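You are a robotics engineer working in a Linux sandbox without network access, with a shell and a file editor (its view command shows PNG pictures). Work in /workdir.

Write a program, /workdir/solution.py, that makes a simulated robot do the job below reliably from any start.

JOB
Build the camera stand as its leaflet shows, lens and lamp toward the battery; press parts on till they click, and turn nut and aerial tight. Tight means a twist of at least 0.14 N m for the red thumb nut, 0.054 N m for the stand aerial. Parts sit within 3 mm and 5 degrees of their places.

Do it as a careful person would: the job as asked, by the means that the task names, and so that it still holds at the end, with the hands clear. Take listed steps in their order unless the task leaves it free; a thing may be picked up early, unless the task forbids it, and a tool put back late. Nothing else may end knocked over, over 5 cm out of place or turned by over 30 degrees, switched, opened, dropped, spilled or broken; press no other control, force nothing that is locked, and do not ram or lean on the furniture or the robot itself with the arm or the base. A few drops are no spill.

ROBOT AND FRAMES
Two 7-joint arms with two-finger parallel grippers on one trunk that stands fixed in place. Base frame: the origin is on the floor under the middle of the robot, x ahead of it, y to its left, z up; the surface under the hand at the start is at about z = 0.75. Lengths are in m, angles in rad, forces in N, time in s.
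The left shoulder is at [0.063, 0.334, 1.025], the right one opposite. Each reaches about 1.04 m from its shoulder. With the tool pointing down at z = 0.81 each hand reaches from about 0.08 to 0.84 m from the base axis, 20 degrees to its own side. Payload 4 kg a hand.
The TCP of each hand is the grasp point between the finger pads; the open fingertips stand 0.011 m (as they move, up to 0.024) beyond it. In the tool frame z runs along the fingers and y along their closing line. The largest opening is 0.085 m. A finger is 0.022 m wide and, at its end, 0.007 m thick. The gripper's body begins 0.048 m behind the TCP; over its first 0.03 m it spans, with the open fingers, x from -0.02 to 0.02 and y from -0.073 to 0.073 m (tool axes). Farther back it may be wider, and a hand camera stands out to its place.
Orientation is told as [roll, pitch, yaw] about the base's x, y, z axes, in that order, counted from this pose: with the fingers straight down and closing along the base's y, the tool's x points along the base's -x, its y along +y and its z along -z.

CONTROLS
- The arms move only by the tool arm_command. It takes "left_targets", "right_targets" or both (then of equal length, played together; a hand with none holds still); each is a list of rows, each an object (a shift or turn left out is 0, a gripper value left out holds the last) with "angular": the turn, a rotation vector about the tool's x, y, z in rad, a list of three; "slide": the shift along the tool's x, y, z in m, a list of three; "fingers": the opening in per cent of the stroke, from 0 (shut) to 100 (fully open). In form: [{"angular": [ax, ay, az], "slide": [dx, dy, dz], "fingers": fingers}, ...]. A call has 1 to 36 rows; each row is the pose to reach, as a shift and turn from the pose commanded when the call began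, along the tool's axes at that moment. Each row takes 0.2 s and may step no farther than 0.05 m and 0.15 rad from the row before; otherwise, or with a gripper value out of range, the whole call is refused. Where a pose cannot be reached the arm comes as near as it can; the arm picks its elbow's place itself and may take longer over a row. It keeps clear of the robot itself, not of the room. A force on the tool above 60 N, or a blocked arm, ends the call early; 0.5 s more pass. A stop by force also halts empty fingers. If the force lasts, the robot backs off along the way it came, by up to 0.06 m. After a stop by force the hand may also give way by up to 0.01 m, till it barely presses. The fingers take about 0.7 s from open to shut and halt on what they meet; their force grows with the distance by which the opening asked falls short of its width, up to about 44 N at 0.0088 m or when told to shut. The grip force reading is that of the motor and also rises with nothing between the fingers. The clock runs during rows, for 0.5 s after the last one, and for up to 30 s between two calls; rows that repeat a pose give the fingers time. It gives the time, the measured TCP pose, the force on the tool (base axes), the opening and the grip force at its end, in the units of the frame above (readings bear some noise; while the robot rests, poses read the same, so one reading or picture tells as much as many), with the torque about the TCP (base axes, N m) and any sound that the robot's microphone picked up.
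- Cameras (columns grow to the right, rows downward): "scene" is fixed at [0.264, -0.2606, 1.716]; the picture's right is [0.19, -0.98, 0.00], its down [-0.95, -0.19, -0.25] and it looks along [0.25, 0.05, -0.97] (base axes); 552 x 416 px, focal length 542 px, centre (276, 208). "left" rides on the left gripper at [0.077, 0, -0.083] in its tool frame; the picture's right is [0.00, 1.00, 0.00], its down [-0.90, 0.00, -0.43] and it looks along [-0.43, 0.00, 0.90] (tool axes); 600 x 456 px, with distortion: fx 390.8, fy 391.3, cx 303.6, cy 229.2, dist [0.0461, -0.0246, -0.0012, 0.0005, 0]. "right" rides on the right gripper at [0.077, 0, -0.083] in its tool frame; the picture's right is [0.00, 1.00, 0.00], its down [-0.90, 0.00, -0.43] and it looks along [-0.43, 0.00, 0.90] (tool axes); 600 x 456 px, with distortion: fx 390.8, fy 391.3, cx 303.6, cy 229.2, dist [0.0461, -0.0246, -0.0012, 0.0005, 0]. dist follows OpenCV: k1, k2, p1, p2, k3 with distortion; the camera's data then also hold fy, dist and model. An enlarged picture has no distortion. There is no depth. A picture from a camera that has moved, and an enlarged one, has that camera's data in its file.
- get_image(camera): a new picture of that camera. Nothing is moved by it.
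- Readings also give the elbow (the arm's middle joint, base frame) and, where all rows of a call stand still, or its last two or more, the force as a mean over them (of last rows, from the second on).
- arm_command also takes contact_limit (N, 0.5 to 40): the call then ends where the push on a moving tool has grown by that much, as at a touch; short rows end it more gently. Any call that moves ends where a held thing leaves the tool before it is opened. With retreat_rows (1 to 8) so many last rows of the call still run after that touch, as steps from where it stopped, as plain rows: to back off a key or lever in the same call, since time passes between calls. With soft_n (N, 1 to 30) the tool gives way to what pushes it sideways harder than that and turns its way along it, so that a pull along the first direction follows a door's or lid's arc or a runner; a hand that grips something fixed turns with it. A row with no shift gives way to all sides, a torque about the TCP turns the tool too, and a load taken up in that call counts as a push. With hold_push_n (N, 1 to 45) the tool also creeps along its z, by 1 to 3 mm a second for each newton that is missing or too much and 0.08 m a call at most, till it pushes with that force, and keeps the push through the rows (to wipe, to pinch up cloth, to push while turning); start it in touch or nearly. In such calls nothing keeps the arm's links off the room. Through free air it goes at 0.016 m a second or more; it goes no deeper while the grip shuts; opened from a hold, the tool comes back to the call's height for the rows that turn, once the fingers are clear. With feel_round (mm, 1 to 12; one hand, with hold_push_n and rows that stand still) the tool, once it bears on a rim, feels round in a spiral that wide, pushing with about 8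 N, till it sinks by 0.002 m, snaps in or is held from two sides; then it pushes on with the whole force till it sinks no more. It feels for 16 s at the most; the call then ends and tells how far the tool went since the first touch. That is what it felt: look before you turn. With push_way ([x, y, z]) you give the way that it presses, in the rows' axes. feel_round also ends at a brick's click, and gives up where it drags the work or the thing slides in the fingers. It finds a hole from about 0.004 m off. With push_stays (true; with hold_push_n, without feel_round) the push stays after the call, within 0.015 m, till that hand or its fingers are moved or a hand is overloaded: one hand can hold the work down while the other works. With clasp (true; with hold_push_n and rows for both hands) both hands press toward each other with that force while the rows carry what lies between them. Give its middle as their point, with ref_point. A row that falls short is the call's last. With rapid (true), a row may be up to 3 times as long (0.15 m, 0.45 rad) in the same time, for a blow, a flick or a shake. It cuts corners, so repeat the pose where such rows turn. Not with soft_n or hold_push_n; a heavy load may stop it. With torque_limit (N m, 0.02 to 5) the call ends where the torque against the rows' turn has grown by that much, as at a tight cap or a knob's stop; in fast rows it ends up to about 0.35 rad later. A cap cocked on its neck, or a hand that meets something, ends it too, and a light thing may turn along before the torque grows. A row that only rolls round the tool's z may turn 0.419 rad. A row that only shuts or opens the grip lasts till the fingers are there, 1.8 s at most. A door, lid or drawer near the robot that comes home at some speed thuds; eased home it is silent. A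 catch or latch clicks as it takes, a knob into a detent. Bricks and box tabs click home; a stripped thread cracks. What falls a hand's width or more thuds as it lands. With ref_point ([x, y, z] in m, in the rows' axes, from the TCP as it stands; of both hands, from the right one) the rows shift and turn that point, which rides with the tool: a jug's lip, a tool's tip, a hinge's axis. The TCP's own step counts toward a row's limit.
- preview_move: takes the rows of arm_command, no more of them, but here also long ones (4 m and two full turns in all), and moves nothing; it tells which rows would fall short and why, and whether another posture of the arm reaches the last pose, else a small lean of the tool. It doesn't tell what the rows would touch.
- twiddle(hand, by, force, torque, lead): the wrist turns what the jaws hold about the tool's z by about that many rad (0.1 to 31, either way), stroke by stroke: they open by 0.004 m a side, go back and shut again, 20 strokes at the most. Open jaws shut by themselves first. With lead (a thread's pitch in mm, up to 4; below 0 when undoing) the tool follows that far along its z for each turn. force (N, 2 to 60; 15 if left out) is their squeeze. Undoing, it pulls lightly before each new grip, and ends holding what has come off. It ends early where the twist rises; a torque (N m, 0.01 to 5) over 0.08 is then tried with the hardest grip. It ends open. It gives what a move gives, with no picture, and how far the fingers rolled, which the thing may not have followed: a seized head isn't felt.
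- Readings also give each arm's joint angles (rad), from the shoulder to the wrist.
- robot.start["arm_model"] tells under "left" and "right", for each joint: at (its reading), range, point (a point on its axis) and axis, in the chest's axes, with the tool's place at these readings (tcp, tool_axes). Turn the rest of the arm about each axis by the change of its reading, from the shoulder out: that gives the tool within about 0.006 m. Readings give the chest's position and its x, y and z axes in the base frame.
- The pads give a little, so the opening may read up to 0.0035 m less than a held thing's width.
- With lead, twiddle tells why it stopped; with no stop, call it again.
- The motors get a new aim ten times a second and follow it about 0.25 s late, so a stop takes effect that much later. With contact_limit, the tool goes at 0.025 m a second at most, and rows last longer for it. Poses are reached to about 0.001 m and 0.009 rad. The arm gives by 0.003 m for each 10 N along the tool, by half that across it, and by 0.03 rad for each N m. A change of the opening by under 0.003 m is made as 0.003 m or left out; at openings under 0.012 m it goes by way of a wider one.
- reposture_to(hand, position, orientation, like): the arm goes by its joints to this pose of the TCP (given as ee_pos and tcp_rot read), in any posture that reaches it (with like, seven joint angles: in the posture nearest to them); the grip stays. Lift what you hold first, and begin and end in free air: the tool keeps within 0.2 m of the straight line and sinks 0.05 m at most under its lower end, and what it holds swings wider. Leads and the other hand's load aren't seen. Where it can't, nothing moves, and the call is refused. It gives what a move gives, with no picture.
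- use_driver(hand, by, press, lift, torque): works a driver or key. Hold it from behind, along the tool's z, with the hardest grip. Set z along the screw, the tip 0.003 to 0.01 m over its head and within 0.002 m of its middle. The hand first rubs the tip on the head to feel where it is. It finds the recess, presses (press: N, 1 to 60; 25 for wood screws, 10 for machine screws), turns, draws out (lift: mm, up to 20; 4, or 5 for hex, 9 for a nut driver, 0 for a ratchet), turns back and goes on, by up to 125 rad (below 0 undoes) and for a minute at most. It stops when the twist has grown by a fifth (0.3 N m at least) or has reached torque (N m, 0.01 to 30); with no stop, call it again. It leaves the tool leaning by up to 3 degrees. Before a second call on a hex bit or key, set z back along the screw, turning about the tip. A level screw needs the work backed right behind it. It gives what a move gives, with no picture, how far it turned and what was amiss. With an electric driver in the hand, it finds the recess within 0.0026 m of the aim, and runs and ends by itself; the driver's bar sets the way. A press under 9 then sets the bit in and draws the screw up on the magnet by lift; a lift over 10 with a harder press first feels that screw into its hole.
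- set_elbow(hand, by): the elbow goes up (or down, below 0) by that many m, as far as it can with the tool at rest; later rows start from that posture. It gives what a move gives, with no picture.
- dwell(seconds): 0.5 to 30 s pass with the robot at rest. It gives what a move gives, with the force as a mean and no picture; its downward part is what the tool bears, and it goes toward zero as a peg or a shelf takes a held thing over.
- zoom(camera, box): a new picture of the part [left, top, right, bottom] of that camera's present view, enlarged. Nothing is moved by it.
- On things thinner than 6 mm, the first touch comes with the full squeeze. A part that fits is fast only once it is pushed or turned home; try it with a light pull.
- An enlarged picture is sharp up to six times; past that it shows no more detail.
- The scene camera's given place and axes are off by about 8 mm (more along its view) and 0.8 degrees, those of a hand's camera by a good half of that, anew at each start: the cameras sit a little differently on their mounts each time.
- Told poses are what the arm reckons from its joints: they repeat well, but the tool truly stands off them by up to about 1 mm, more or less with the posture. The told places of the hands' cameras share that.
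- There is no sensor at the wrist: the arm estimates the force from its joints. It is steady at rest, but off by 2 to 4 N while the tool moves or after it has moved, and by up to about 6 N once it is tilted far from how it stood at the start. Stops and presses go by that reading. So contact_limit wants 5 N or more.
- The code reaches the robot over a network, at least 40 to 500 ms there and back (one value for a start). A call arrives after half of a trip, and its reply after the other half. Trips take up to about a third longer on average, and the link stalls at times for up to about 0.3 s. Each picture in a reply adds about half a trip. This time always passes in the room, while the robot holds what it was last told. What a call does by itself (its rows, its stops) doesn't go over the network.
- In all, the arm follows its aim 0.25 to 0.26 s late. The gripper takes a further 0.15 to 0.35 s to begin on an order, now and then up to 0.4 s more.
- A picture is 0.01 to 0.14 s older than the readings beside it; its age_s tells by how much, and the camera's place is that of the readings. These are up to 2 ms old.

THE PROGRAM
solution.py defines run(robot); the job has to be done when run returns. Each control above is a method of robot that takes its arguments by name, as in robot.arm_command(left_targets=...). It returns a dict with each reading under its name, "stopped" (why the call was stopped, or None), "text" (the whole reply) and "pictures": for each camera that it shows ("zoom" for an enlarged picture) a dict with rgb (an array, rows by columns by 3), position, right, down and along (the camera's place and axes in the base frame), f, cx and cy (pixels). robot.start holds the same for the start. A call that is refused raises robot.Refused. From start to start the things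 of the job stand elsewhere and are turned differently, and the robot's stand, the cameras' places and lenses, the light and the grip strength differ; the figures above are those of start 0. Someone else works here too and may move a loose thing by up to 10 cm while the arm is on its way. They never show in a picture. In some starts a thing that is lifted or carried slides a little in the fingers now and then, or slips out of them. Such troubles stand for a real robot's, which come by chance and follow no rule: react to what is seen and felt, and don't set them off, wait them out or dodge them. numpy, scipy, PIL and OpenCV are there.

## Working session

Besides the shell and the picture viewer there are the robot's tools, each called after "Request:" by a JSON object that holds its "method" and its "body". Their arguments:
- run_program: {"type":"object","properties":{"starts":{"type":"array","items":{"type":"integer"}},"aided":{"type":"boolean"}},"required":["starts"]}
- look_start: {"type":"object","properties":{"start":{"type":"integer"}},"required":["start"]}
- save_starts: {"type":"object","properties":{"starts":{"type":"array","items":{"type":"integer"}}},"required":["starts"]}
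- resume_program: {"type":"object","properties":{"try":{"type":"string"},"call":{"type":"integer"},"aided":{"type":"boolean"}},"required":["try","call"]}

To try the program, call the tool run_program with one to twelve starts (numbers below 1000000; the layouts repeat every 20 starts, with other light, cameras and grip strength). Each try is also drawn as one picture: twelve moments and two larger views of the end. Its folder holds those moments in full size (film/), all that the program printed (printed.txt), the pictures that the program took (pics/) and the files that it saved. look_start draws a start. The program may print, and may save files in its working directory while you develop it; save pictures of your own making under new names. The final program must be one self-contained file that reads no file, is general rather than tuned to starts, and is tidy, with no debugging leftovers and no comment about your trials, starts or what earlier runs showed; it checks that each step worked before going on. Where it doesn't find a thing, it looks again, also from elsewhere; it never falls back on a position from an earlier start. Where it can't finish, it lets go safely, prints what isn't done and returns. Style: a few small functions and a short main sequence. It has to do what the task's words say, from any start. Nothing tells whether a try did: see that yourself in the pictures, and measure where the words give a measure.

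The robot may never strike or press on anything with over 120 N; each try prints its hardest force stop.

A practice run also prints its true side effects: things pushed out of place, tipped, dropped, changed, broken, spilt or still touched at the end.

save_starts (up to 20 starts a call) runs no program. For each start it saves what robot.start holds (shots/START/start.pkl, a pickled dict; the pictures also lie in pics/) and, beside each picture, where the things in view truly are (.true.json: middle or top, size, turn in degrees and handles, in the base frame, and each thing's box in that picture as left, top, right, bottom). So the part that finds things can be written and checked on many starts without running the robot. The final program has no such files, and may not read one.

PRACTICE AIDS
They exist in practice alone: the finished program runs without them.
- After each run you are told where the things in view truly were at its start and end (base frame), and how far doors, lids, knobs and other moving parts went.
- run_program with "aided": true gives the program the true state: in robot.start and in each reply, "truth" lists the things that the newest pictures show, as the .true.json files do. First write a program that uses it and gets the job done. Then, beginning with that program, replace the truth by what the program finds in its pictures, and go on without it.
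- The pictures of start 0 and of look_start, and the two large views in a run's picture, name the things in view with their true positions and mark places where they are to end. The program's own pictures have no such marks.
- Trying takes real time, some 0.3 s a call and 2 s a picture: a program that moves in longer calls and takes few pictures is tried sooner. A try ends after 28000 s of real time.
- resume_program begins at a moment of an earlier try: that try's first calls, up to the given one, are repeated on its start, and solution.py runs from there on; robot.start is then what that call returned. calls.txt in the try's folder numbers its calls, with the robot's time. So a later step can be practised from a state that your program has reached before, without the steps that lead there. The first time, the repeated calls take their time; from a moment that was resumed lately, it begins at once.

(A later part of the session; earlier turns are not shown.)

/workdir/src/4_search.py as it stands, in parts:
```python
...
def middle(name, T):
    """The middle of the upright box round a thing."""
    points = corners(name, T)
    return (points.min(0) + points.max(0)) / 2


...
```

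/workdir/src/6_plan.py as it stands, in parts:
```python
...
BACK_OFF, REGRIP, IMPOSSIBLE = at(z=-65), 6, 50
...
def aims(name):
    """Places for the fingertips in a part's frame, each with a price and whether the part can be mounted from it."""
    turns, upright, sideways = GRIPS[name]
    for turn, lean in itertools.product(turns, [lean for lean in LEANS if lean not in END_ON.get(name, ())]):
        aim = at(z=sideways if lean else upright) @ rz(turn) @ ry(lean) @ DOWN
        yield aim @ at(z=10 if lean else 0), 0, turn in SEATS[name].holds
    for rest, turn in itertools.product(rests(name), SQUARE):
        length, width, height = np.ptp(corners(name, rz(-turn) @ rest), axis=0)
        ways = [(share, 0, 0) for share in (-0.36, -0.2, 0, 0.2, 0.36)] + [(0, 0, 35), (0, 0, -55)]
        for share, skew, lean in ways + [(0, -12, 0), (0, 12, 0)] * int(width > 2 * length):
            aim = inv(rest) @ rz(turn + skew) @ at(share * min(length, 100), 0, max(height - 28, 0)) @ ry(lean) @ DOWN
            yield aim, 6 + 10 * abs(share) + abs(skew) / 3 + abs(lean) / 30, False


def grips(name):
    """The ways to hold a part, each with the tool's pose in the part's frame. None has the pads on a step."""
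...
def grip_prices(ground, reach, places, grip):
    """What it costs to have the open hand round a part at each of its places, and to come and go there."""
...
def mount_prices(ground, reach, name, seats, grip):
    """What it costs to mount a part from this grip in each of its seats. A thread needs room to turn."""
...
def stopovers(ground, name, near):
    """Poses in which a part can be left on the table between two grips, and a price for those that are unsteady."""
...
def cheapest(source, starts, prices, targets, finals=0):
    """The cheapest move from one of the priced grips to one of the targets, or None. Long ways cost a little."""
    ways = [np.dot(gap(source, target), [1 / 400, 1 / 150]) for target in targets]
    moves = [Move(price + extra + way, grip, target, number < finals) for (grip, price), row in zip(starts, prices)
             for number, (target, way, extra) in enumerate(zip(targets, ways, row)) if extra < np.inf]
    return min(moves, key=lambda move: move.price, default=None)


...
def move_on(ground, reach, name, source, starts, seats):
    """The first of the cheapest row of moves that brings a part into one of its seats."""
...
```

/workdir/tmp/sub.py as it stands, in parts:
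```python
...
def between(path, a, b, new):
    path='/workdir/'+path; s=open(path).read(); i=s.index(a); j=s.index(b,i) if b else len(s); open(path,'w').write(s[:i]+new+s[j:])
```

```bash
cd /workdir && cat src/8_*.py; cat mk.sh; cat tmp/inject.py; cat dev/tail.py
```

```text
# ---------------------------------------------------------------- handling the parts

def unscrew(arm, name, grip):
    """Turns a gripped part back until it is off its thread."""
    (lead, torque, _), height, rolled = THREADS[name], arm.tool[2, 3], 0
    for _ in range(8):
        rolled += arm.twiddle(-12, lead, torque * (2 if rolled < 2 else 1))[0]
        if arm.holds(grip.width):
            return
        arm.rise(height + lead * rolled / 2 / np.pi - arm.tool[2, 3])
    raise Trouble(f"the {name} does not come off")


def lift_off(bench):
    """Draws the load out of its seat. A part that withstands this light pull has clicked home after all."""
    arm, name = bench.arm, bench.load
    if arm.feel(at(z=SEATS[name].entry + 5) @ arm.tool, stride=5, limit=10):
        arm.clicked = not bench.dropped()
        raise Trouble(f"the {name} did not come off the stand")
    bench.mount(name, None)


def take(bench, name, grip):
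    """Closes the fingers on a part, notes how it sits between them, and lifts it off the stand if it is on there."""
    arm = bench.arm
    arm.open(grip.opening)
    bench.travel(bench.place(name) @ grip.pose @ BACK_OFF)
    tool = bench.sight(name) @ grip.pose
    arm.move(tool @ BACK_OFF)
    if arm.feel(tool, stride=15, limit=8) and gap(arm.tool, tool)[0] > 2:
        arm.move(arm.tool @ BACK_OFF)
        raise Trouble(f"something is in the way at the {name}")
    arm.trim(tool)
    arm.open(0)
    if not arm.holds(grip.width):
        arm.open(grip.opening)
        arm.move(arm.tool @ BACK_OFF)
        raise Trouble(f"the fingers missed the {name}")
    x, _, z = (inv(tool) @ arm.tool)[:3, 3]
    if name in bench.mounted and name in THREADS:
        unscrew(arm, name, grip)
    bench.load, bench.grip, bench.misses = name, grip._replace(pose=grip.pose @ at(x, 0, z)), 0
    bench.fallen.pop(name, None)
    if bench.things.pop(name, None) is None:
        lift_off(bench)


def release(bench):
    bench.arm.open(bench.grip.opening)
    bench.load = None
    bench.arm.move(bench.arm.tool @ BACK_OFF)


def let_go(bench):
    """Lowers the load onto a free place until it touches, whichever way it hangs in the fingers."""
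    arm = bench.arm
    spot = bench.ground().spots(arm.tool[:3, 3])[0]
    bench.travel(pose(spot[:3, 3] + [0, 0, 130], turn_of(arm.tool)))
    arm.feel(at(z=-125) @ arm.tool, stride=5, limit=6)
    bench.lose(bench.load)
    release(bench)


def back_out(bench, height):
    """Lifts the load again. Fingers that have lost it open first, for they may have shut on something else."""
    if bench.dropped():
        bench.lose(bench.load)
        release(bench)
    else:
        bench.arm.rise(height)


def check_grip(bench):
    """Looks whether the load has slid in the fingers and allows for that. False if that calls for a new plan."""
    arm, name, T = bench.arm, bench.load, bench.place(bench.load)
    if bench.dropped():
        raise Trouble(f"the {name} has left the fingers")
    view = arm.close_up(corners(name, T), 15)
    seen, found = held_pose(view, SHAPES[name], T, arm.tool @ at(z=12))
    near = max(gap(seen, T)) < 8
    if found < (SEEN if near else 0.7):
        let_go(bench)
        raise Trouble(f"the {name} was not in the fingers as it should be")
    if view.apart(corners(name, T), corners(name, seen)) > 1.2:
        bench.grip = bench.grip._replace(pose=inv(seen) @ arm.tool)
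    return near


def put_down(bench, target):
    """Sets the load on the table."""
    arm, name = bench.arm, bench.load
    bench.travel(at(z=35) @ target @ bench.grip.pose)
    if not check_grip(bench):
        return
    arm.move(at(z=14) @ target @ bench.grip.pose)
    arm.feel(at(z=-5) @ target @ bench.grip.pose, limit=6)
    if bench.place(name)[2, 3] - target[2, 3] > 7 or bench.dropped():
        back_out(bench, 20)
        raise Trouble(f"the {name} did not come down on the table")
    bench.things[name] = target
    release(bench)


def insert(bench, target):
    """Lowers the load into its seat, feeling round for the way in if it meets the rim."""
    arm, name, seat = bench.arm, bench.load, SEATS[bench.load]
    turned = inv(bench.seat(name)) @ target
    bench.travel(at(z=seat.entry + 25) @ target @ bench.grip.pose)
    mouth = apply(target, np.c_[rect(40, 40), [0, seat.entry] * 2])
    if not any([bench.glance("foot"), seat.parent != "foot" and bench.glance(seat.parent, mouth)]):
        raise Trouble(f"the {seat.parent} is not where it was")
    if not check_grip(bench):
        return
    target = bench.seat(name) @ turned
    arm.move(at(z=seat.entry + 5) @ target @ bench.grip.pose)
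    arm.trim(at(z=seat.entry + 5) @ target @ bench.grip.pose)
    arm.clicked = False
    arm.feel(at(z=-4) @ target @ bench.grip.pose)
    if bench.place(name)[2, 3] - target[2, 3] > seat.touch + 2 and not bench.dropped():
        arm.push(10, lean=0, feel_round=3)
    if not arm.clicked and (bench.place(name)[2, 3] - target[2, 3] > seat.touch + 2.5 or bench.dropped()):
        back_out(bench, seat.entry + 20)
        bench.misses += 1
        bench.grip = bench.grip._replace(mounts=bench.misses < 2)
        raise Trouble(f"the {name} did not go into its seat")
    bench.mount(name, bench.mounted[seat.parent] @ seat.pose)
    bench.seated = name


def push_till_click(arm, most):
    """Pushes harder and harder until it clicks, and eases off again."""
    forces = [force for force in (10, 16, 22, 28, 34, 40, 45) if force <= most and not arm.clicked]
    for force in forces:
        arm.push(force)
        if arm.clicked or force == forces[-1]:
            return arm.push(2)


def from_above(bench, place, turns, opening):
    """Takes the hand over a place, in the easiest of the turns; gives the pose that has the fingertips there."""
    tools = np.array([place @ at(z=fingertip(opening)) @ rz(turn) @ DOWN for turn in turns])
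    tool = tools[(bench.ground().hand_price(at(z=3) @ tools, opening) + reach_price(bench.reach, tools)).argmin()]
    bench.travel(at(z=40) @ tool)
    return tool


def press(bench, name):
    """Presses on a part's top with the shut fingers."""
    arm = bench.arm
    tool = from_above(bench, bench.place(name) @ at(z=SHAPES[name].corners[:, 2].max()), SEATS[name].holds, 0)
    tool = inv(bench.place(name)) @ tool
    tool = bench.sight(name) @ tool
    arm.open(0)
    arm.move(at(z=12) @ tool)
    arm.feel(at(z=-11) @ tool, stride=3, limit=6)
    on_top = -8 < arm.tool[2, 3] - tool[2, 3] < 5
    if on_top:
        push_till_click(arm, 45)
    arm.rise(60)
    if not on_top:
        raise Trouble(f"the {name} does not sit right")


def screw(bench, name):
    """Turns a part about its axis until the twist has risen and a further try gets it no farther."""
    arm, (lead, torque, least), rolled = bench.arm, THREADS[name], 0
    centred = at(*bench.things["stand"][:2] @ bench.mounted[name][:, 3] - arm.tool[:2, 3]) @ upright(arm.tool)
    if gap(arm.tool, centred)[0] > 1.8 or gap(arm.tool, centred)[1] > 2:
        arm.open(bench.grip.width + 10)
        arm.move(centred)
    for _ in range(8):
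        turn, stopped = arm.twiddle(20, lead, torque)
        rolled += turn
        if stopped and turn < 0.3:
            return rolled > least
        if not stopped and rolled > least + 20:
            break
    return False


def fasten(bench, name):
    """Makes a seated part fast and lets it go. If that fails, the part will be lifted off and seated anew."""
    arm, fast, bench.seated = bench.arm, True, None
    if name in THREADS:
        fast = screw(bench, name)
    if bench.load:
        push_till_click(arm, CLICKS.get(name, 0))
        release(bench)
    if name in CLICKS:
        if not arm.clicked:
            press(bench, name)
        fast, arm.clicked = arm.clicked, False
    else:
        bench.look_from(bench.outlook(name, bench.place(name), []))
        bench.sight(name)
    if fast:
        bench.done += 1
    elif name == "camera":
        print("The camera does not click on this shoe, so the bridge has to be turned round.")
        bench.mount("bridge", bench.mounted["bridge"] @ rz(180))
        bench.done = ORDER.index("bridge")
    else:
        raise Trouble(f"the {name} is not fast")


def straighten(bench):
    """If the bridge stands askew within its play, pinches the microphone at its true place to line the head up."""
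    arm = bench.arm
    for _ in range(2):
        bench.look_from(bench.outlook("bridge", bench.place("bridge"), []))
        ends = [(inv(bench.things["stand"]) @ T)[1, 3] for T in (bench.sight("camera"), bench.sight("lamp"))]
        if np.ptp(ends) < 3:
            return
        arm.open(45)
        tool = from_above(bench, bench.things["stand"] @ BUILT["microphone"] @ at(z=46), (0, 180), 45)
        arm.move(tool)
        arm.trim(tool)
        arm.open(0)
        arm.open(45)
        arm.rise(60)


# ---------------------------------------------------------------- the job

def starts(bench, name, ground):
    """The priced grips with which a part's next move can begin."""
    if name == bench.load:
        return [(bench.grip, 0)]
    if name not in bench.layout():
        raise Trouble(f"the {name} is not to be seen")
    if name not in bench.inspected and name not in bench.mounted:
        bench.inspect(name)
    return takings(ground, bench.reach, name, bench.place(name), name in bench.mounted)


def plan(bench, name, *without):
    ground = bench.ground(name, *without)
    grips_now = starts(bench, name, ground)
    seats = [bench.seat(name) @ rz(turn) for turn in SEATS[name].turns]
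    return move_on(ground, bench.reach, name, bench.place(name), grips_now, seats)


def carry(bench, name, move):
    """Takes a part to the move's target. A grip that leads to trouble costs more from then on."""
    try:
        if not bench.load:
            take(bench, name, move.grip)
        (insert if move.final else put_down)(bench, move.target)
    except Trouble:
        bench.failed_grips[move.grip.pose.tobytes()] += 0.4 if bench.dropped() else 1
        raise


def set_aside(bench, name):
    """Moves a part to a free place, well away from where the stand will grow."""
    grips_now = starts(bench, name, bench.ground(name))
    ground = bench.ground(name, built=[part for part in ORDER if part != name])
    move = move_aside(ground, bench.reach, name, bench.place(name), grips_now)
    if move:
        return carry(bench, name, move)
    if bench.load:
        let_go(bench)
    raise Trouble(f"there is no good way to set the {name} aside")


def hemmed_in(bench):
    """The loose parts that would be hard to get at once the stand has grown."""
    def price(name, built):
        grips_then = takings(bench.ground(name, *built, built=built), bench.reach, name, bench.things[name])
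        return min([price for _, price in grips_then], default=np.inf)

    return [name for number, name in enumerate(ORDER)
            if name in bench.things and price(name, ORDER[:number]) > price(name, ()) + 4]


def culprit(bench, name):
    """The loose part that keeps another from being mounted."""
    ends = np.array([bench.seat(name)[:3, 3], middle(name, bench.place(name))])
    others = [other for other in bench.things if other in ORDER and other != name]
    others.sort(key=lambda other: np.linalg.norm(ends - middle(other, bench.things[other]), axis=1).min())
    for other in others[:3]:
        if plan(bench, name, other):
            return other
    raise Trouble(f"there is no way to mount the {name}")


def take_stock(bench):
    """Looks over the table anew and clears the room round the stand."""
    if bench.load in bench.mounted:
        release(bench)
    elif bench.dropped() and bench.arm.opening > 2:
        let_go(bench)
    elif bench.dropped():
        bench.lose(bench.load)
        bench.load = None
    bench.survey()
    for name in hemmed_in(bench):
        if not bench.load and bench.cleared[name] < 3:
            bench.cleared[name] += 1
            set_aside(bench, name)


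def step(bench):
    """Does the one thing that is due next."""
    name = ORDER[bench.done]
    too_early = [part for part in ORDER[bench.done + 1:] if part in bench.mounted]
    if name == bench.seated or (name in CLICKS and name in bench.mounted and bench.arm.clicked):
        fasten(bench, name)
    elif bench.doubtful:
        take_stock(bench)
    elif bench.load not in (None, name):
        set_aside(bench, bench.load)
    elif too_early:
        set_aside(bench, too_early[-1])
    elif move := plan(bench, name):
        carry(bench, name, move)
    else:
        set_aside(bench, bench.load or culprit(bench, name))


def get_ready(robot, bench):
    """Parks the left hand and brings the right arm into a posture that leaves its wrist room to turn."""
    Arm(robot, "left", bench.reach).move(at(380, 420, 1100) @ DOWN)
    bench.arm.rise(OVERVIEW[2, 3] - bench.arm.tool[2, 3])
    if bench.arm.reading("joint angles")[6] > 0:
        bench.arm.reposture(OVERVIEW, bench.reach.posture(OVERVIEW))


def withdraw(bench):
    """Lets go of whatever is still held and takes the hand clear."""
    if bench.load:
        let_go(bench)
    bench.look_from(OVERVIEW)


def attempt(action, *arguments):
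    """Whether the action went through without trouble."""
    try:
        action(*arguments)
        return True
    except Trouble as trouble:
        print(f"Trouble: {trouble}.")
        return False


def run(robot):
    bench, steps, troubles = Bench(robot), 0, 0
    attempt(get_ready, robot, bench)
    while bench.done < len(ORDER) and steps < 150 and troubles < 30:
        steps += 1
        if not attempt(step, bench):
            bench.doubtful, troubles = True, troubles + 1
    left = ORDER[bench.done:]
    if not left:
        attempt(straighten, bench)
    attempt(withdraw, bench)
    print(f"Not done: {', '.join(left)}." if left else "The camera stand is built.")
#!/bin/bash
# usage: mk.sh [dev/tail.py ...]
cd /workdir; cat src/[1-8]*.py "$@" > solution.py

# dev only: lets a part fall once while it is carried, to practise the recovery
DROPS = dict(filter=2, microphone=1, aerial=1, nut=1, lamp=1, column=1, battery=1, camera=1, bridge=1)
_rng = np.random.default_rng(int(time.time() * 1000) % 100000)
_move = Arm.move
def _move_(self, *path):
    b = B[0]
    if b.load and DROPS.get(b.load, 0) > 0 and _inspect.stack(0)[1].function == 'travel' and 'insert' in [f.function for f in _inspect.stack(0)[:5]]:
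        DROPS[b.load] -= 1; k = _rng.integers(1, len(path))
        _move(self, *path[:k]); print('PROBE drop', b.load, b.place(b.load)[:3, 3]); self.open(70); self.open(0)
        raise Trouble('injected drop')
    _move(self, *path)
Arm.move = _move_


# ================= dev logging
import pickle, time, traceback, inspect as _inspect
np.set_printoptions(precision=1, suppress=True, linewidth=220)
RESUME = globals().get('RESUME')
LOG, STAT, B = [], dict(elbow=999.0, calls=0), [None]
TN = {'foot':'stand foot','stand':'stand foot','battery':'stand battery','aerial':'stand aerial','column':'stand column','bridge':'stand bridge','nut':'red thumb nut','camera':'stand camera','lamp':'stand lamp','filter':'lamp filter','microphone':'plug-in microphone'}
TRUTH, MARKS = {}, []
import builtins, io
_LOGF = io.StringIO()
def print(*a, **k):
    builtins.print(*a, **k, file=_LOGF)
    if a and str(a[0]).startswith(('Trouble', 'The ', 'Not', 'END', 'PROBE')): builtins.print(str(' '.join(map(str, a)))[:130])
def _who():
    return '/'.join(f.function for f in _inspect.stack(0)[2:7][::-1] if (f.function[0] not in '_<' or f.function == '<lambda>') and f.function not in ('glance', 'match', 'rows', 'follow', 'carry', 'step', 'attempt', 'run', 'call'))
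def _name(shape): return next(n for n, s in SHAPES.items() if s is shape)
def _save():
    pickle.dump(dict(log=LOG, corr=View.correction, marks=MARKS, start=STAT.get('start')), open('views.pkl', 'wb'))
def _keep(v, tag, items):
    if not hasattr(v, 'jpg'): v.jpg = cv2.imencode('.jpg', v.rgb, [cv2.IMWRITE_JPEG_QUALITY, 90, cv2.IMWRITE_JPEG_SAMPLING_FACTOR, cv2.IMWRITE_JPEG_SAMPLING_FACTOR_444])[1]
    LOG.append(dict(tag=tag, png=v.jpg, f=v.f, c=v.centre, told=v.told, items=items, opening=B[0].arm.opening, mounted=dict(B[0].mounted), things=dict(B[0].things), load=B[0].load, truth=dict(TRUTH)))
    return len(LOG) - 1
_fit = fit
def fit(views, shape, T, *a, **k):
    T2, s = _fit(views, shape, T, *a, **k)
    who = _who()
    if 'held_pose' in who or 'best_fit' in who:
        STAT.setdefault('grips', []).append((s, T2, T)); return T2, s
    return _log_fit(views, shape, T, T2, s, who, k)
_held = held_pose
def held_pose(view, shape, T, pads):
    T2, s = _held(view, shape, T, pads)
    return _log_fit([view], shape, T, T2, s, _who(), {})
def _log_fit(views, shape, T, T2, s, who, k):
    if 'find' not in who and 'inspect' not in who and not (k.get('calibrate') and len(views) == len(STATIONS)) and 'lambda' not in who:
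        n = _name(shape); D = inv(T) @ T2; e = ''
        if TN.get(n) in TRUTH: e = 'true-err %s' % (apply(T2, (SHAPES['foot'] if n == 'stand' else shape).middle[None])[0] - 1000 * np.array(TRUTH[TN[n]]['centre']))
        print('   see#%d' % _keep(views[0], who, [(n, T2)]), who, n, D[:3, 3], np.degrees(turn_of(D)), round(float(s), 2), e, 'apart %.1f' % views[0].apart(corners(n, T), corners(n, T2)) if 'check_grip' in who else '')
    if 'inspect' in who: STAT.setdefault('alts', []).append((s, T2, views))
    return T2, s
_insp = Bench.inspect
def _inspect_(self, name):
    STAT['alts'] = []; T0 = self.things[name]
    try: _insp(self, name)
    finally:
        for k in (1, 2, 3):
            A = sorted([x for x in STAT['alts'] if len(x[2]) == k], key=lambda x: -x[0])
            if A: print('   inspect#%d' % _keep(A[0][2][-1], 'inspect', [(name, A[0][1])]), name, k, [round(float(x[0]), 2) for x in A[:4]], np.array(gap(A[0][1], T0)), 'up', A[0][1][2, :3])
Bench.inspect = _inspect_
_call = Arm.call
def _call_(self, control, **k):
    r = _call(self, control, **k); STAT['calls'] += 1
    for t in self.reply.get('truth', []): TRUTH[t['name']] = t
    if self.side == 'right':
        b = B[0]; d = 1000 * self.reading('elbow')[1] - b.reach.wall
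        if b.calibrated: STAT['elbow'] = min(STAT['elbow'], d)
        if d < 110 and b.calibrated: print('   !elbow', round(d), self.tool[:3, 3], self.reading('joint angles'))
        special = control != 'arm_command' or 'hold_push_n' in k
        if special or r or self.reply.get('heard'):
            e = ''
            if b.load and 'stand' in b.things: e = (inv(b.seat(b.load)) @ b.place(b.load))[:3, 3] if SEATS[b.load].parent in b.mounted else ''
            if len(e) and np.abs(e).max() > 60: e = 'z %.1f' % (corners(b.load, b.place(b.load))[:, 2].min() - TABLE)
            print('   t%d' % self.reply['t'], _who(), {x: y for x, y in k.items() if x in ('hold_push_n', 'feel_round', 'torque')} or '', e if len(e) else self.tool[:3, 3], 'F', self.reading('ft_force'), 'w', round(self.opening, 1), self.reply.get('fingers rolled', ''), (r or '').replace('stopped in row','row').replace('the force on the tool changed by as much as was asked; the','touch')[:70].replace(' (right hand)',''), self.reply.get('heard') or '')
    return r
Arm.call = _call_
for _m in ('picture', 'close_up'):
    def _wrap(f):
        def g(self, *a, **k):
            rob = self.robot
            class R:
                def __getattr__(s, n):
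                    def h(**kk):
                        r = getattr(rob, n)(**kk)
                        for t in r.get('truth', []): TRUTH[t['name']] = t
                        if r.get('heard'): print('   heard', r['heard'])
                        return r
                    return h
            self.robot = R()
            try: return f(self, *a, **k)
            finally: self.robot = rob
        return g
    setattr(Arm, _m, _wrap(getattr(Arm, _m)))
_binit = Bench.__init__
def _binit_(self, robot): B[0] = self; _binit(self, robot)
Bench.__init__ = _binit_
_sinit = Survey.__init__
def _sinit_(self, views, *a): STAT['views'] = views; _sinit(self, views, *a)
Survey.__init__ = _sinit_
_survey = Bench.survey
def _survey_(self):
    old = dict(self.things); STAT['views'] = []
    try: _survey(self)
    finally:
        ids = [_keep(v, 'survey', list(self.things.items())) for v in STAT['views']]
        if LOG: LOG[-1]['clutter'] = self.clutter
    print('  survey t%d' % self.arm.reply['t'], '#', ids[:1], 'wall', self.reach.wall, 'missing', [n for n in RESTS if n not in self.things and n not in self.mounted and n != self.load],
          'moved', {n: np.array(gap(T, old[n])) for n, T in self.things.items() if n in old and np.linalg.norm(middle(n, T) - middle(n, old[n])) > 4},
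          'off', {n: round(e) for n, T in self.things.items() if TN.get(n) in TRUTH and n != 'stand' and (e := np.linalg.norm(middle(n, T) - 1000 * np.array(TRUTH[TN[n]]['centre']))) > 3})
Bench.survey = _survey_
_travel = Bench.travel
def _travel_(self, T):
    try: _travel(self, T)
    finally:
        q, a = self.reach.posture(T), self.arm.reading('joint angles'); g = gap(self.arm.tool, T)
        if g[0] > 2 or g[1] > 1 or abs(q[6] - a[6]) > 0.7: print('   !travel', _who(), T[:3, 3], np.array(g), 'q', a * 10, 'model', q * 10)
Bench.travel = _travel_
_carry = carry
def carry(bench, name, move):
    sl = lambda t: round(np.degrees(np.arctan2(t[2, 0], -t[2, 2])))
    print('==', name, 't%d' % bench.arm.reply['t'], 'MOUNT' if move.final else 'move', 'price %.1f' % move.price, 'grip %.0f/%d *%d' % (move.grip.width, move.grip.opening, move.grip.price), 'slant', sl(bench.place(name) @ move.grip.pose), sl(move.target @ move.grip.pose), bench.place(name)[:3, 3], '->', move.target[:3, 3])
    _carry(bench, name, move)
_check = check_grip
def check_grip(bench):
    G = bench.grip.pose; STAT['grips'] = []; r = _check(bench)
    if G is not bench.grip.pose: D = inv(bench.grip.pose) @ G; print('   SLID', inv(bench.grip.pose)[:3, 3] - inv(G)[:3, 3], np.degrees(turn_of(D)), 'found', round(float(STAT['grips'][0][0]), 2), round(float(max(g[0] for g in STAT['grips'])), 2), r)
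    return r
_step = step
import zlib, os
def step(bench):
    d = {k: v for k, v in vars(bench).items() if k not in ('arm', 'reach', 'grip')}
    d['grip'] = tuple(bench.grip) if bench.grip else None
    MARKS.append((bench.arm.reply['t'], zlib.compress(pickle.dumps((d, bench.reach.wall, View.correction, bench.arm.clicked)))))
    print('-- mark', len(MARKS) - 1, 't%.1f' % bench.arm.reply['t'], 'real', round(time.time() - STAT['t0']))
    _step(bench)
_ready = get_ready
def get_ready(robot, bench):
    if RESUME is None: return _ready(robot, bench)
    d, bench.reach.wall, View.correction, bench.arm.clicked = pickle.loads(zlib.decompress(RESUME['mark']))
    vars(bench).update(d); bench.grip = Grip(*d['grip']) if d['grip'] else None; bench.mount('foot', HERE)
_run = run
def run(robot):
    t0 = STAT['t0'] = time.time()
    if RESUME is not None:
        robot.start = {**RESUME['start'], **{k: v for k, v in robot.start.items() if k != 'pictures'}}
    STAT['start'] = {k: v for k, v in robot.start.items() if k != 'truth'}
    try: _run(robot)
    except Exception: traceback.print_exc(file=__import__('sys').stdout); traceback.print_exc(file=_LOGF)
    finally: _save()
    print('END t', B[0].arm.reply['t'], 'elbow', round(STAT['elbow']), 'calls', STAT['calls'], 'pics', len(LOG), 'real', round(time.time() - t0))
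    for n, T in B[0].mounted.items(): print('  ', n, (inv(BUILT[n]) @ T)[:3, 3], round(np.degrees(heading(T)), 1), end='')
    print()
    if 'stand foot' in TRUTH:
        F = TRUTH['stand foot']; S = at(*1000 * np.array(F['centre'])) @ rz(F['yaw']) @ at(z=-20)
        for n in ORDER:
            t = TRUTH.get(TN[n])
            if t: print('TRUE', n, apply(inv(S @ BUILT[n]), 1000 * np.array([t['centre']]))[0] - SHAPES[n].middle, (t['yaw'] - F['yaw'] + 180) % 360 - 180, t['tilt'])
    open('log.txt', 'w').write(_LOGF.getvalue())
```

```bash
cd /workdir && sed -i 's/\[(0, 0, 35), (0, 0, -55)\]/[(0, 0, -35), (0, 0, 55)]/' src/6_plan.py && grep -n "(0, 0, -35)" src/6_plan.py && cat tmp/plan2.py tmp/plan.py tmp/sub.py && time python3 tmp/plan2.py "range(6)" bridge:2 bridge:3
```

```text
124:        ways = [(share, 0, 0) for share in (-0.36, -0.2, 0, 0.2, 0.36)] + [(0, 0, -35), (0, 0, 55)]
import sys; sys.path.insert(0,'dev')
from data import *
import time
F={**pickle.load(open('tmp/found0.pkl','rb')),**pickle.load(open('tmp/found1.pkl','rb'))}
CAL=pickle.load(open('tmp/cal.pkl','rb')); st=pickle.load(open('/workdir/runs/043_start0/views.pkl','rb'))['start']
sl=lambda t: round(np.degrees(np.arctan2(t[2,0],-t[2,2])))
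for i in eval(sys.argv[1]):
    K,C,edge=F[i]; P0={n:turned_like(n,T,TOWARD_ROBOT) for n,T in CAL[i][1].items()}; r=Reach(load(i)['start']); r.wall=edge; line=f'{i:2d} {P0["foot"][:2,3].round()} {np.degrees(heading(P0["foot"])):.0f} w{edge:.0f}'
    for arg in sys.argv[2:]:
        n,k=arg.split(':'); P=dict(P0); s=SEATS[n]; line+=f' |{arg[:3]}{k}'
        for o in ORDER[:ORDER.index(n)]: P[o]=P['foot']@BUILT[o]
        g=Ground(C,edge,[(o,T) for o,T in P.items() if o!=n],[],collections.Counter()); T=g.spots(np.array([450,-300]))[0]@rz(37*i)@rests(n)[int(k)]; seat=P['foot']@BUILT[n]
        for k in range(5):
            st=takings(g,r,n,T); m=move_on(g,r,n,T,st,[seat@rz(t) for t in s.turns])
            if not m: line+=f' FAIL{len(st)}'; break
            line+=f' {m.price:.0f}({sl(T@m.grip.pose)},{sl(m.target@m.grip.pose)})'+(f'*{m.grip.price:.0f}w{m.grip.width:.0f}' if m.grip.price else ''); T=m.target
            if m.final: break
    print(line,flush=True)
import sys; sys.path.insert(0,'dev')
from data import *
import time
np.set_printoptions(precision=1,suppress=True,linewidth=200)
F={**pickle.load(open('tmp/found0.pkl','rb')),**pickle.load(open('tmp/found1.pkl','rb'))}
CAL=pickle.load(open('tmp/cal.pkl','rb'))
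sl=lambda t: round(np.degrees(np.arctan2(t[2,0],-t[2,2])))
for i in eval(sys.argv[1]):
    K,C,edge=F[i]; P={n:turned_like(n,T,TOWARD_ROBOT) for n,T in CAL[i][1].items()}; r=Reach(load(i)['start']); r.wall=edge; line=f'{i:2d}'; t0=time.time(); P0=dict(P)
    for n,s in SEATS.items():
        line+=f' |{n[:3]}'
        for k in range(5):
            g=Ground(C,edge,[(o,T) for o,T in P.items() if o!=n],[],collections.Counter()); seat=P[s.parent]@s.pose
            st=takings(g,r,n,P[n]); m=move_on(g,r,n,P[n],st,[seat@rz(t) for t in s.turns])
            if not m:
                line+=f' FAIL{len(st)}'; st=takings(Ground(C,edge,[(o,T) for o,T in P0.items() if o!=n],[],collections.Counter()),r,n,P[n]); line+=f' early {min([p for _,p in st],default=99):.0f}'; break
            line+=f' {m.price:.0f}'+('' if m.final and sl(m.target@m.grip.pose)==0 else f'({sl(P[n]@m.grip.pose)},{sl(m.target@m.grip.pose)})')+(f'*{m.grip.price:.0f}w{m.grip.width:.0f}' if m.grip.price else '')
            P[n]=m.target
            if m.final: break
        P[n]=seat
    print(line,f'  {time.time()-t0:.0f}s',flush=True)
def sub(path, old, new):
    path='/workdir/'+path; s=open(path).read(); assert s.count(old)==1,(path,old,s.count(old)); open(path,'w').write(s.replace(old,new))
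def between(path, a, b, new):
    path='/workdir/'+path; s=open(path).read(); i=s.index(a); j=s.index(b,i) if b else len(s); open(path,'w').write(s[:i]+new+s[j:])
 0 [ 494. -307.] -96 w-690 |bri2 FAIL20 |bri3 FAIL12
 1 [ 585. -551.] 83 w-692 |bri2 FAIL22 |bri3 FAIL14
 2 [ 616. -393.] -177 w-790 |bri2 26(-35,55)*7w29 8(-35,55) 3(0,0) |bri3 27(-35,55)*7w10 9(-35,55) 2(0,0)
 3 [ 483. -228.] -88 w-640 |bri2 FAIL20 |bri3 FAIL12
 4 [ 541. -271.] -79 w-690 |bri2 32(-35,55)*7w29 8(55,-35) 2(0,0) |bri3 30(-35,55)*7w10 9(55,-35) 2(0,0)
 5 [ 526. -266.] -85 w-692 |bri2 FAIL20 |bri3 FAIL12
real	0m33.952s
user	0m33.244s
sys	0m0.848s
```

```bash
cd /workdir/tmp && cat > ed.py <<'EOF'
from sub import *
between('src/6_plan.py','def move_on(',None,'''def move_on(ground, reach, name, source, starts, seats, dearest=0):
    """The first of the cheapest row of moves that brings a part into one of its seats, or None.

    The later moves keep to grips that cost no more than `dearest`.
    """
    mounting = [mount_prices(ground, reach, name, seats, grip) for grip, _ in starts]
    direct = cheapest(source, starts, mounting, seats, len(seats))
    if not starts or (direct and direct.price < 2 * REGRIP):
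        return direct
    ways = [grip for grip, _ in starts] + [grip for grip in grips(name) if grip.price <= dearest]
    stops, unsteady = stopovers(ground, name, middle(name, source))
    prices = mounting = np.array([mount_prices(ground, reach, name, seats, grip) for grip in ways])
    stopping = np.array([grip_prices(ground, reach, stops, grip) for grip in ways])
    for _ in range(5):
        onward = (stopping + prices.min(1)[:, None])[len(starts):].min(0)
        prices = np.c_[mounting, stopping + REGRIP + unsteady + onward]
    move = cheapest(source, starts, prices, [*seats, *stops], len(seats))
    return move if move or dearest else move_on(ground, reach, name, source, starts, seats, 8)


''')
EOF
python3 ed.py; cd ..; tail -c 200 src/6_plan.py | cat -A | tail -4; head -3 src/7_bench.py; cat dev/data.py | head -20; time python3 tmp/plan2.py "range(6)" bridge:1 bridge:2 bridge:3 filter:1
```

```text
    move = cheapest(source, starts, prices, [*seats, *stops], len(seats))$
    return move if move or dearest else move_on(ground, reach, name, source, starts, seats, 8)$
$
$
# ---------------------------------------------------------------- the workplace

OVERVIEW = at(400, -380, 1080) @ rz(25) @ DOWN
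import sys,glob,pickle; sys.path.insert(0,'/workdir/dev')
from show import *
RUNS=['/workdir/runs/025_start0']+glob.glob('/workdir/runs/02[678]_start*')
RUNS=sorted(RUNS,key=lambda r:int(r.split('start')[1])%20)
NAMES={'foot':'stand foot','battery':'stand battery','aerial':'stand aerial','column':'stand column','bridge':'stand bridge','nut':'red thumb nut','camera':'stand camera','lamp':'stand lamp','filter':'lamp filter','microphone':'plug-in microphone'}
def load(i):
    d=pickle.load(open(RUNS[i]+'/survey.pkl','rb')); return d
def truepose(n,t):
    c=1000*np.array(t['centre']); T=at(*c)@rz(t['yaw'])
    if n in('battery','camera','lamp') and t['tilt']>45: T=T@rx(90)
    if n=='microphone': T=T@rz(130.4)@ry(82)
    return T@at(*-SHAPES[n].middle*[1,1,1]) if n!='foot' else T@at(z=-20)
 0 [ 494. -307.] -96 w-690 |bri1 28(0,0) 21(-35,55) 10(-35,55) 1(0,0) |bri2 42(0,0)*6w29 27(-35,55)*7w29 9(55,-35) 2(0,0) |bri3 41(0,0)*6w10 27(55,-35)*7w19 9(55,-35) 2(0,0) |fil1 14(-35,55) 2(0,0)
 1 [ 585. -551.] 83 w-692 |bri1 24(-35,-35) 18(-35,55) 7(-35,55) 2(0,0) |bri2 37(0,0)*6w29 25(-35,55)*7w29 7(-35,55) 2(0,0) |bri3 37(0,0)*6w10 26(-35,55)*7w10 8(-35,55) 2(0,0) |fil1 18(0,0) 13(-35,55) 2(0,0)
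 2 [ 616. -393.] -177 w-790 |bri1 19(-35,55) 8(-35,55) 3(0,0) |bri2 26(-35,55)*7w29 8(-35,55) 3(0,0) |bri3 27(-35,55)*7w10 9(-35,55) 2(0,0) |fil1 19(0,0) 13(-35,55) 3(0,0)
 3 [ 483. -228.] -88 w-640 |bri1 27(0,0) 21(55,-35) 9(-35,55) 2(0,0) |bri2 39(0,0)*6w29 27(55,-35)*8w29 9(-35,55) 2(0,0) |bri3 38(0,0)*6w10 27(-35,55)*7w10 9(-35,55) 2(0,0) |fil1 24(0,0) 14(-35,55) 2(0,0)
 4 [ 541. -271.] -79 w-690 |bri1 22(-35,55) 8(55,-35) 2(0,0) |bri2 32(-35,55)*7w29 8(55,-35) 2(0,0) |bri3 30(-35,55)*7w10 9(55,-35) 2(0,0) |fil1 20(0,0) 14(-35,55) 2(0,0)
 5 [ 526. -266.] -85 w-692 |bri1 25(0,0) 18(-35,55) 7(55,-35) 1(0,0) |bri2 38(0,0)*6w29 26(-35,55)*7w29 7(-35,55) 1(0,0) |bri3 38(0,0)*6w10 26(-35,55)*7w10 8(-35,55) 1(0,0) |fil1 13(-35,55) 2(0,0)
real	3m7.421s
user	3m4.402s
sys	0m3.143s
```

```bash
cd /workdir/tmp && cat odd2.py; (timeout 570 python3 odd2.py 043_start0 043_start2 > o1.txt 2>&1 &  timeout 570 python3 odd2.py 043_start9 043_start12 042_start15 > o2.txt 2>&1; wait); cat o1.txt o2.txt
```

```text
from odd import *
for run in sys.argv[1:]:
    L,S,things,truth=case(run); old=pickle.load(open(f'/workdir/tmp/odd_{run}.pkl','rb')); known=dict(things); out={}
    for name in CASES[run]:
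        good=[r for r in old[name][1] if err(name,r[3],truth)[0]<4 and abs(err(name,r[3],truth)[1])<6]
        if good: known[name]=max(good,key=lambda r:r[0])[3]
    for name in CASES[run]:
        if os.environ.get('ONLY') and name not in os.environ['ONLY']: continue
        others={n:T for n,T in known.items() if n!=name}; t0=time.time()
        T=S.find(name,others,None,(),1000*np.array(truth[TN[name]]["centre"][:2])+[50,-60]); line=f'{run} {name} tilt {truth[TN[name]]["tilt"]} t{time.time()-t0:.0f} '
        if T is None: print(line,'NONE',flush=True); continue
        T=turned_like(name,T,T); line+=str(np.array(err(name,T,truth))); close=[view(e) for e in L if e['tag']=='close '+name]
        if close:
            T,f,c=attitude(close,name,T,ANYHOW,blockers(name,T,others)); T=turned_like(name,T,T); line+=f' close {len(close)} {np.array(err(name,T,truth))} {f:.2f} {c}'
        out[name]=(T,others); print(line,flush=True)
    if not os.environ.get('ONLY'): pickle.dump(out,open(f'/workdir/tmp/odd2_{run}.pkl','wb'))
043_start0 bridge tilt 0 t66 [0.98 1.19]
043_start0 camera tilt 90 t36 [0.78 1.15] close 3 [0.65 0.03] 0.94 True
043_start0 lamp tilt 90 t77 [0.84 0.  ] close 3 [0.58 0.12] 0.85 True
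043_start0 microphone tilt 82 t24 [1.21 0.  ] close 3 [1.34 0.3 ] 0.65 True
043_start0 aerial tilt 90 t22 [ 1.06 -0.39] close 3 [0.88 0.16] 0.78 True
043_start0 filter tilt 90 t10 [1.11 0.82] close 3 [ 0.88 -0.2 ] 0.96 False
043_start0 battery tilt 90 t22 [1.11 0.73] close 3 [ 1.05 -0.4 ] 0.90 True
043_start2 column tilt 90 t16 [ 0.93 -0.  ] close 3 [ 1.13 -0.36] 0.82 True
043_start2 camera tilt 90 t43 [0.73 0.  ] close 3 [0.91 0.  ] 0.87 True
043_start2 lamp tilt 90 t85 [0.29 0.55] close 3 [0.6  0.84] 0.88 True
043_start2 microphone tilt 82 t21 [1.53 3.25] close 3 [ 1.15 -0.19] 0.77 True
043_start2 bridge tilt 0 t67 [  9.14 178.51] close 3 [0.55 0.3 ] 0.82 False
043_start2 aerial tilt 0 t26 [0.95 0.53] close 3 [0.61 0.34] 0.68 True
043_start2 filter tilt 76 t14 [ 1.25 28.31] close 3 [ 0.57 28.13] 0.79 False
043_start9 column tilt 0 t14 [0.73 0.  ]
043_start9 camera tilt 90 t48 [ 0.72 -0.07] close 3 [0.6  0.14] 0.89 False
043_start9 nut tilt 0 t14 [1.22 1.48] close 3 [1.05 1.15] 0.94 True
043_start9 filter tilt 90 t11 [1.24 0.  ] close 3 [0.8  0.07] 1.00 False
043_start9 microphone tilt 180 t23 [135.29 -83.26] close 3 [135.29 -83.26] 0.00 False
043_start9 bridge tilt 180 t79 [ 0.89 -0.23] close 3 [ 0.74 -1.14] 0.93 True
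043_start9 lamp tilt 90 t74 [0.81 0.31] close 3 [0.42 0.6 ] 0.89 True
043_start12 nut tilt 0 t6 [1.45 0.  ] close 3 [1.57 2.27] 0.76 True
043_start12 aerial tilt 0 t24 [1.17 0.49] close 3 [1.2  0.35] 0.80 True
043_start12 camera tilt 90 t46 [1.83 0.  ]
043_start12 bridge tilt 0 t78 [2.08 1.41] close 3 [1.97 1.69] 0.85 True
043_start12 lamp tilt 90 t74 [ 1.4  -0.61] close 3 [ 0.88 -0.4 ] 0.75 True
043_start12 battery tilt 180 t32 [ 2.28 -1.  ] close 3 [ 2.04 -0.31] 0.87 False
```

```bash
cd /workdir && (timeout 570 python3 tmp/plan.py "range(0,10)" > tmp/o1.txt 2>&1 &  timeout 570 python3 tmp/plan.py "range(10,20)" > tmp/o2.txt 2>&1; wait); cat tmp/o1.txt tmp/o2.txt
```

```text
 0 |bat 15(0,0) 8(-35,55) 1 |aer 2 |col 1 |bri 2 |nut 2 |cam 13(0,0) 7(-35,55) 2 |lam 15(0,0) 7(55,-35) 1 |fil 2 |mic 24(43,43) 18(47,-35)   38s
 1 |bat 16(0,0) 8(55,-35) 2 |aer 2 |col 2 |bri 2 |nut 2 |cam 12(-35,55) 6 |lam 8(-35,55) 2 |fil 3 |mic 28(0,0)*6w59 17(47,-35)   28s
 2 |bat 7(-35,55) 2 |aer 1 |col 1 |bri 2 |nut 2 |cam 15(0,0) 7(-35,55) 3 |lam 13(-35,-35) 8(55,-35) 1 |fil 3 |mic 22(8,8) 16(47,-35)   37s
 3 |bat 14(0,0) 7(-35,55) 1 |aer 2 |col 1 |bri 2 |nut 1 |cam 14(0,0) 7(55,-35) 1 |lam 13(0,0) 8(-35,55) 1 |fil 2 |mic 36(0,0)*10w59 16(47,-35)   32s
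 4 |bat 14(35,35) 8(-35,55) 2 |aer 2 |col 1 |bri 1 |nut 7 |cam 15(0,0) 8(55,-35) 1 |lam 17(0,0) 8(-35,55) 1 |fil 2 |mic 23(-8,-8) 17(47,-35)   39s
 5 |bat 14(0,0) 8(-35,55) 1 |aer FAIL91 early 0 |col 1 |bri 2 |nut 1 |cam 9(-35,55) 1 |lam 14(0,0) 8(-35,55) 1 |fil 2 |mic 26(27,27) 16(47,-35)   45s
 6 |bat 15(0,0) 7(55,-35) 1 |aer 2 |col 0 |bri 3 |nut 2 |cam 8(55,-35) 1 |lam 15(0,0) 8(-35,55) 2 |fil 2 |mic 33(0,0)*10w21 16(47,-35)   32s
 7 |bat 14(0,0) 8(-35,55) 2 |aer 1 |col 1 |bri 3 |nut 2 |cam 14(-35,-35) 9(-35,55) 2 |lam 14(0,0) 8(-35,55) 1 |fil 2 |mic 28(0,0)*6w59 17(47,-35)   37s
 8 |bat 11(-35,55) 2 |aer 2 |col 3 |bri 19(0,0)*8w30 3 |nut 2 |cam 8(-35,55) 1 |lam 9(55,-35) 2 |fil 3 |mic 22(-43,-43) 16(47,-35)   25s
 9 |bat 8(-35,55) 1 |aer 1 |col 1 |bri 3 |nut 2 |cam 14(-35,55) 2 |lam 14(-35,-35) 8(-35,55) 2 |fil 3 |mic 23(8,8) 16(47,-35)   28s
10 |bat 11(-35,55) 1 |aer 2 |col 1 |bri 8(35,35) 1 |nut 2 |cam 11(-35,55) 2 |lam 23(0,0)*6w52 11(55,-35) 1 |fil 2 |mic 17(47,-35)   25s
11 |bat 20(0,0)*6w48 8(-35,55) 1 |aer 1 |col 1 |bri 3 |nut 1 |cam 13(0,0) 7(-35,55) 1 |lam 7(55,-35) 2 |fil 2 |mic 32(-43,-43)*8w14 16(47,-35)   29s
12 |bat 13(0,0) 8(-35,55) 2 |aer 2 |col 1 |bri 2 |nut 2 |cam 7(-35,55) 2 |lam 9(-35,55) 2 |fil 3 |mic 22(-8,-8) 16(47,-35)   27s
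13 |bat 8(-35,55) 2 |aer 2 |col 1 |bri 1 |nut 2 |cam 13(0,0) 7(55,-35) 2 |lam 13(-35,-35) 7(-35,55) 2 |fil 2 |mic 18(47,-35)   32s
14 |bat 13(0,0) 7(-35,55) 2 |aer 2 |col 1 |bri 3 |nut 3 |cam 12(-35,55) 2 |lam 14(0,0) 9(-35,55) 2 |fil 2 |mic 33(0,0)*8w59 16(47,-35)   32s
15 |bat 9(-35,55) 2 |aer 2 |col 1 |bri 16(35,35)*5w30 1 |nut 1 |cam 24(0,0)*6w48 8(55,-35) 1 |lam 23(0,0)*8w52 10(-35,55) 2 |fil 2 |mic 17(47,-35)   28s
16 |bat 8(-35,55) 2 |aer 3 |col 2 |bri 3 |nut 2 |cam 7(-35,55) 2 |lam 13(0,0) 7(-35,55) 2 |fil 3 |mic 19(47,-35)   28s
17 |bat 10(-35,55) 2 |aer 2 |col 1 |bri 2 |nut 1 |cam 10(-35,55) 2 |lam 13(0,0) 7(-35,55) 1 |fil 2 |mic 22(-8,-8) 17(47,-35)   29s
18 |bat 15(0,0) 9(-35,55) 3 |aer 2 |col 1 |bri 2 |nut 2 |cam 10(-35,55) 2 |lam 13(0,0) 7(-35,55) 2 |fil 3 |mic 22(8,8) 16(47,-35)   30s
19 |bat 9(-35,55) 2 |aer 1 |col 2 |bri 2 |nut 2 |cam 13(0,0) 7(-35,55) 1 |lam 10(-35,55) 1 |fil 2 |mic 19(47,-35)   25s
```

```bash
cd /workdir && ./mk.sh dev/tail.py && python3 -c "import solution" && rm -rf src_old5 && cp -r src src_old5
```

```text
(no output)
```

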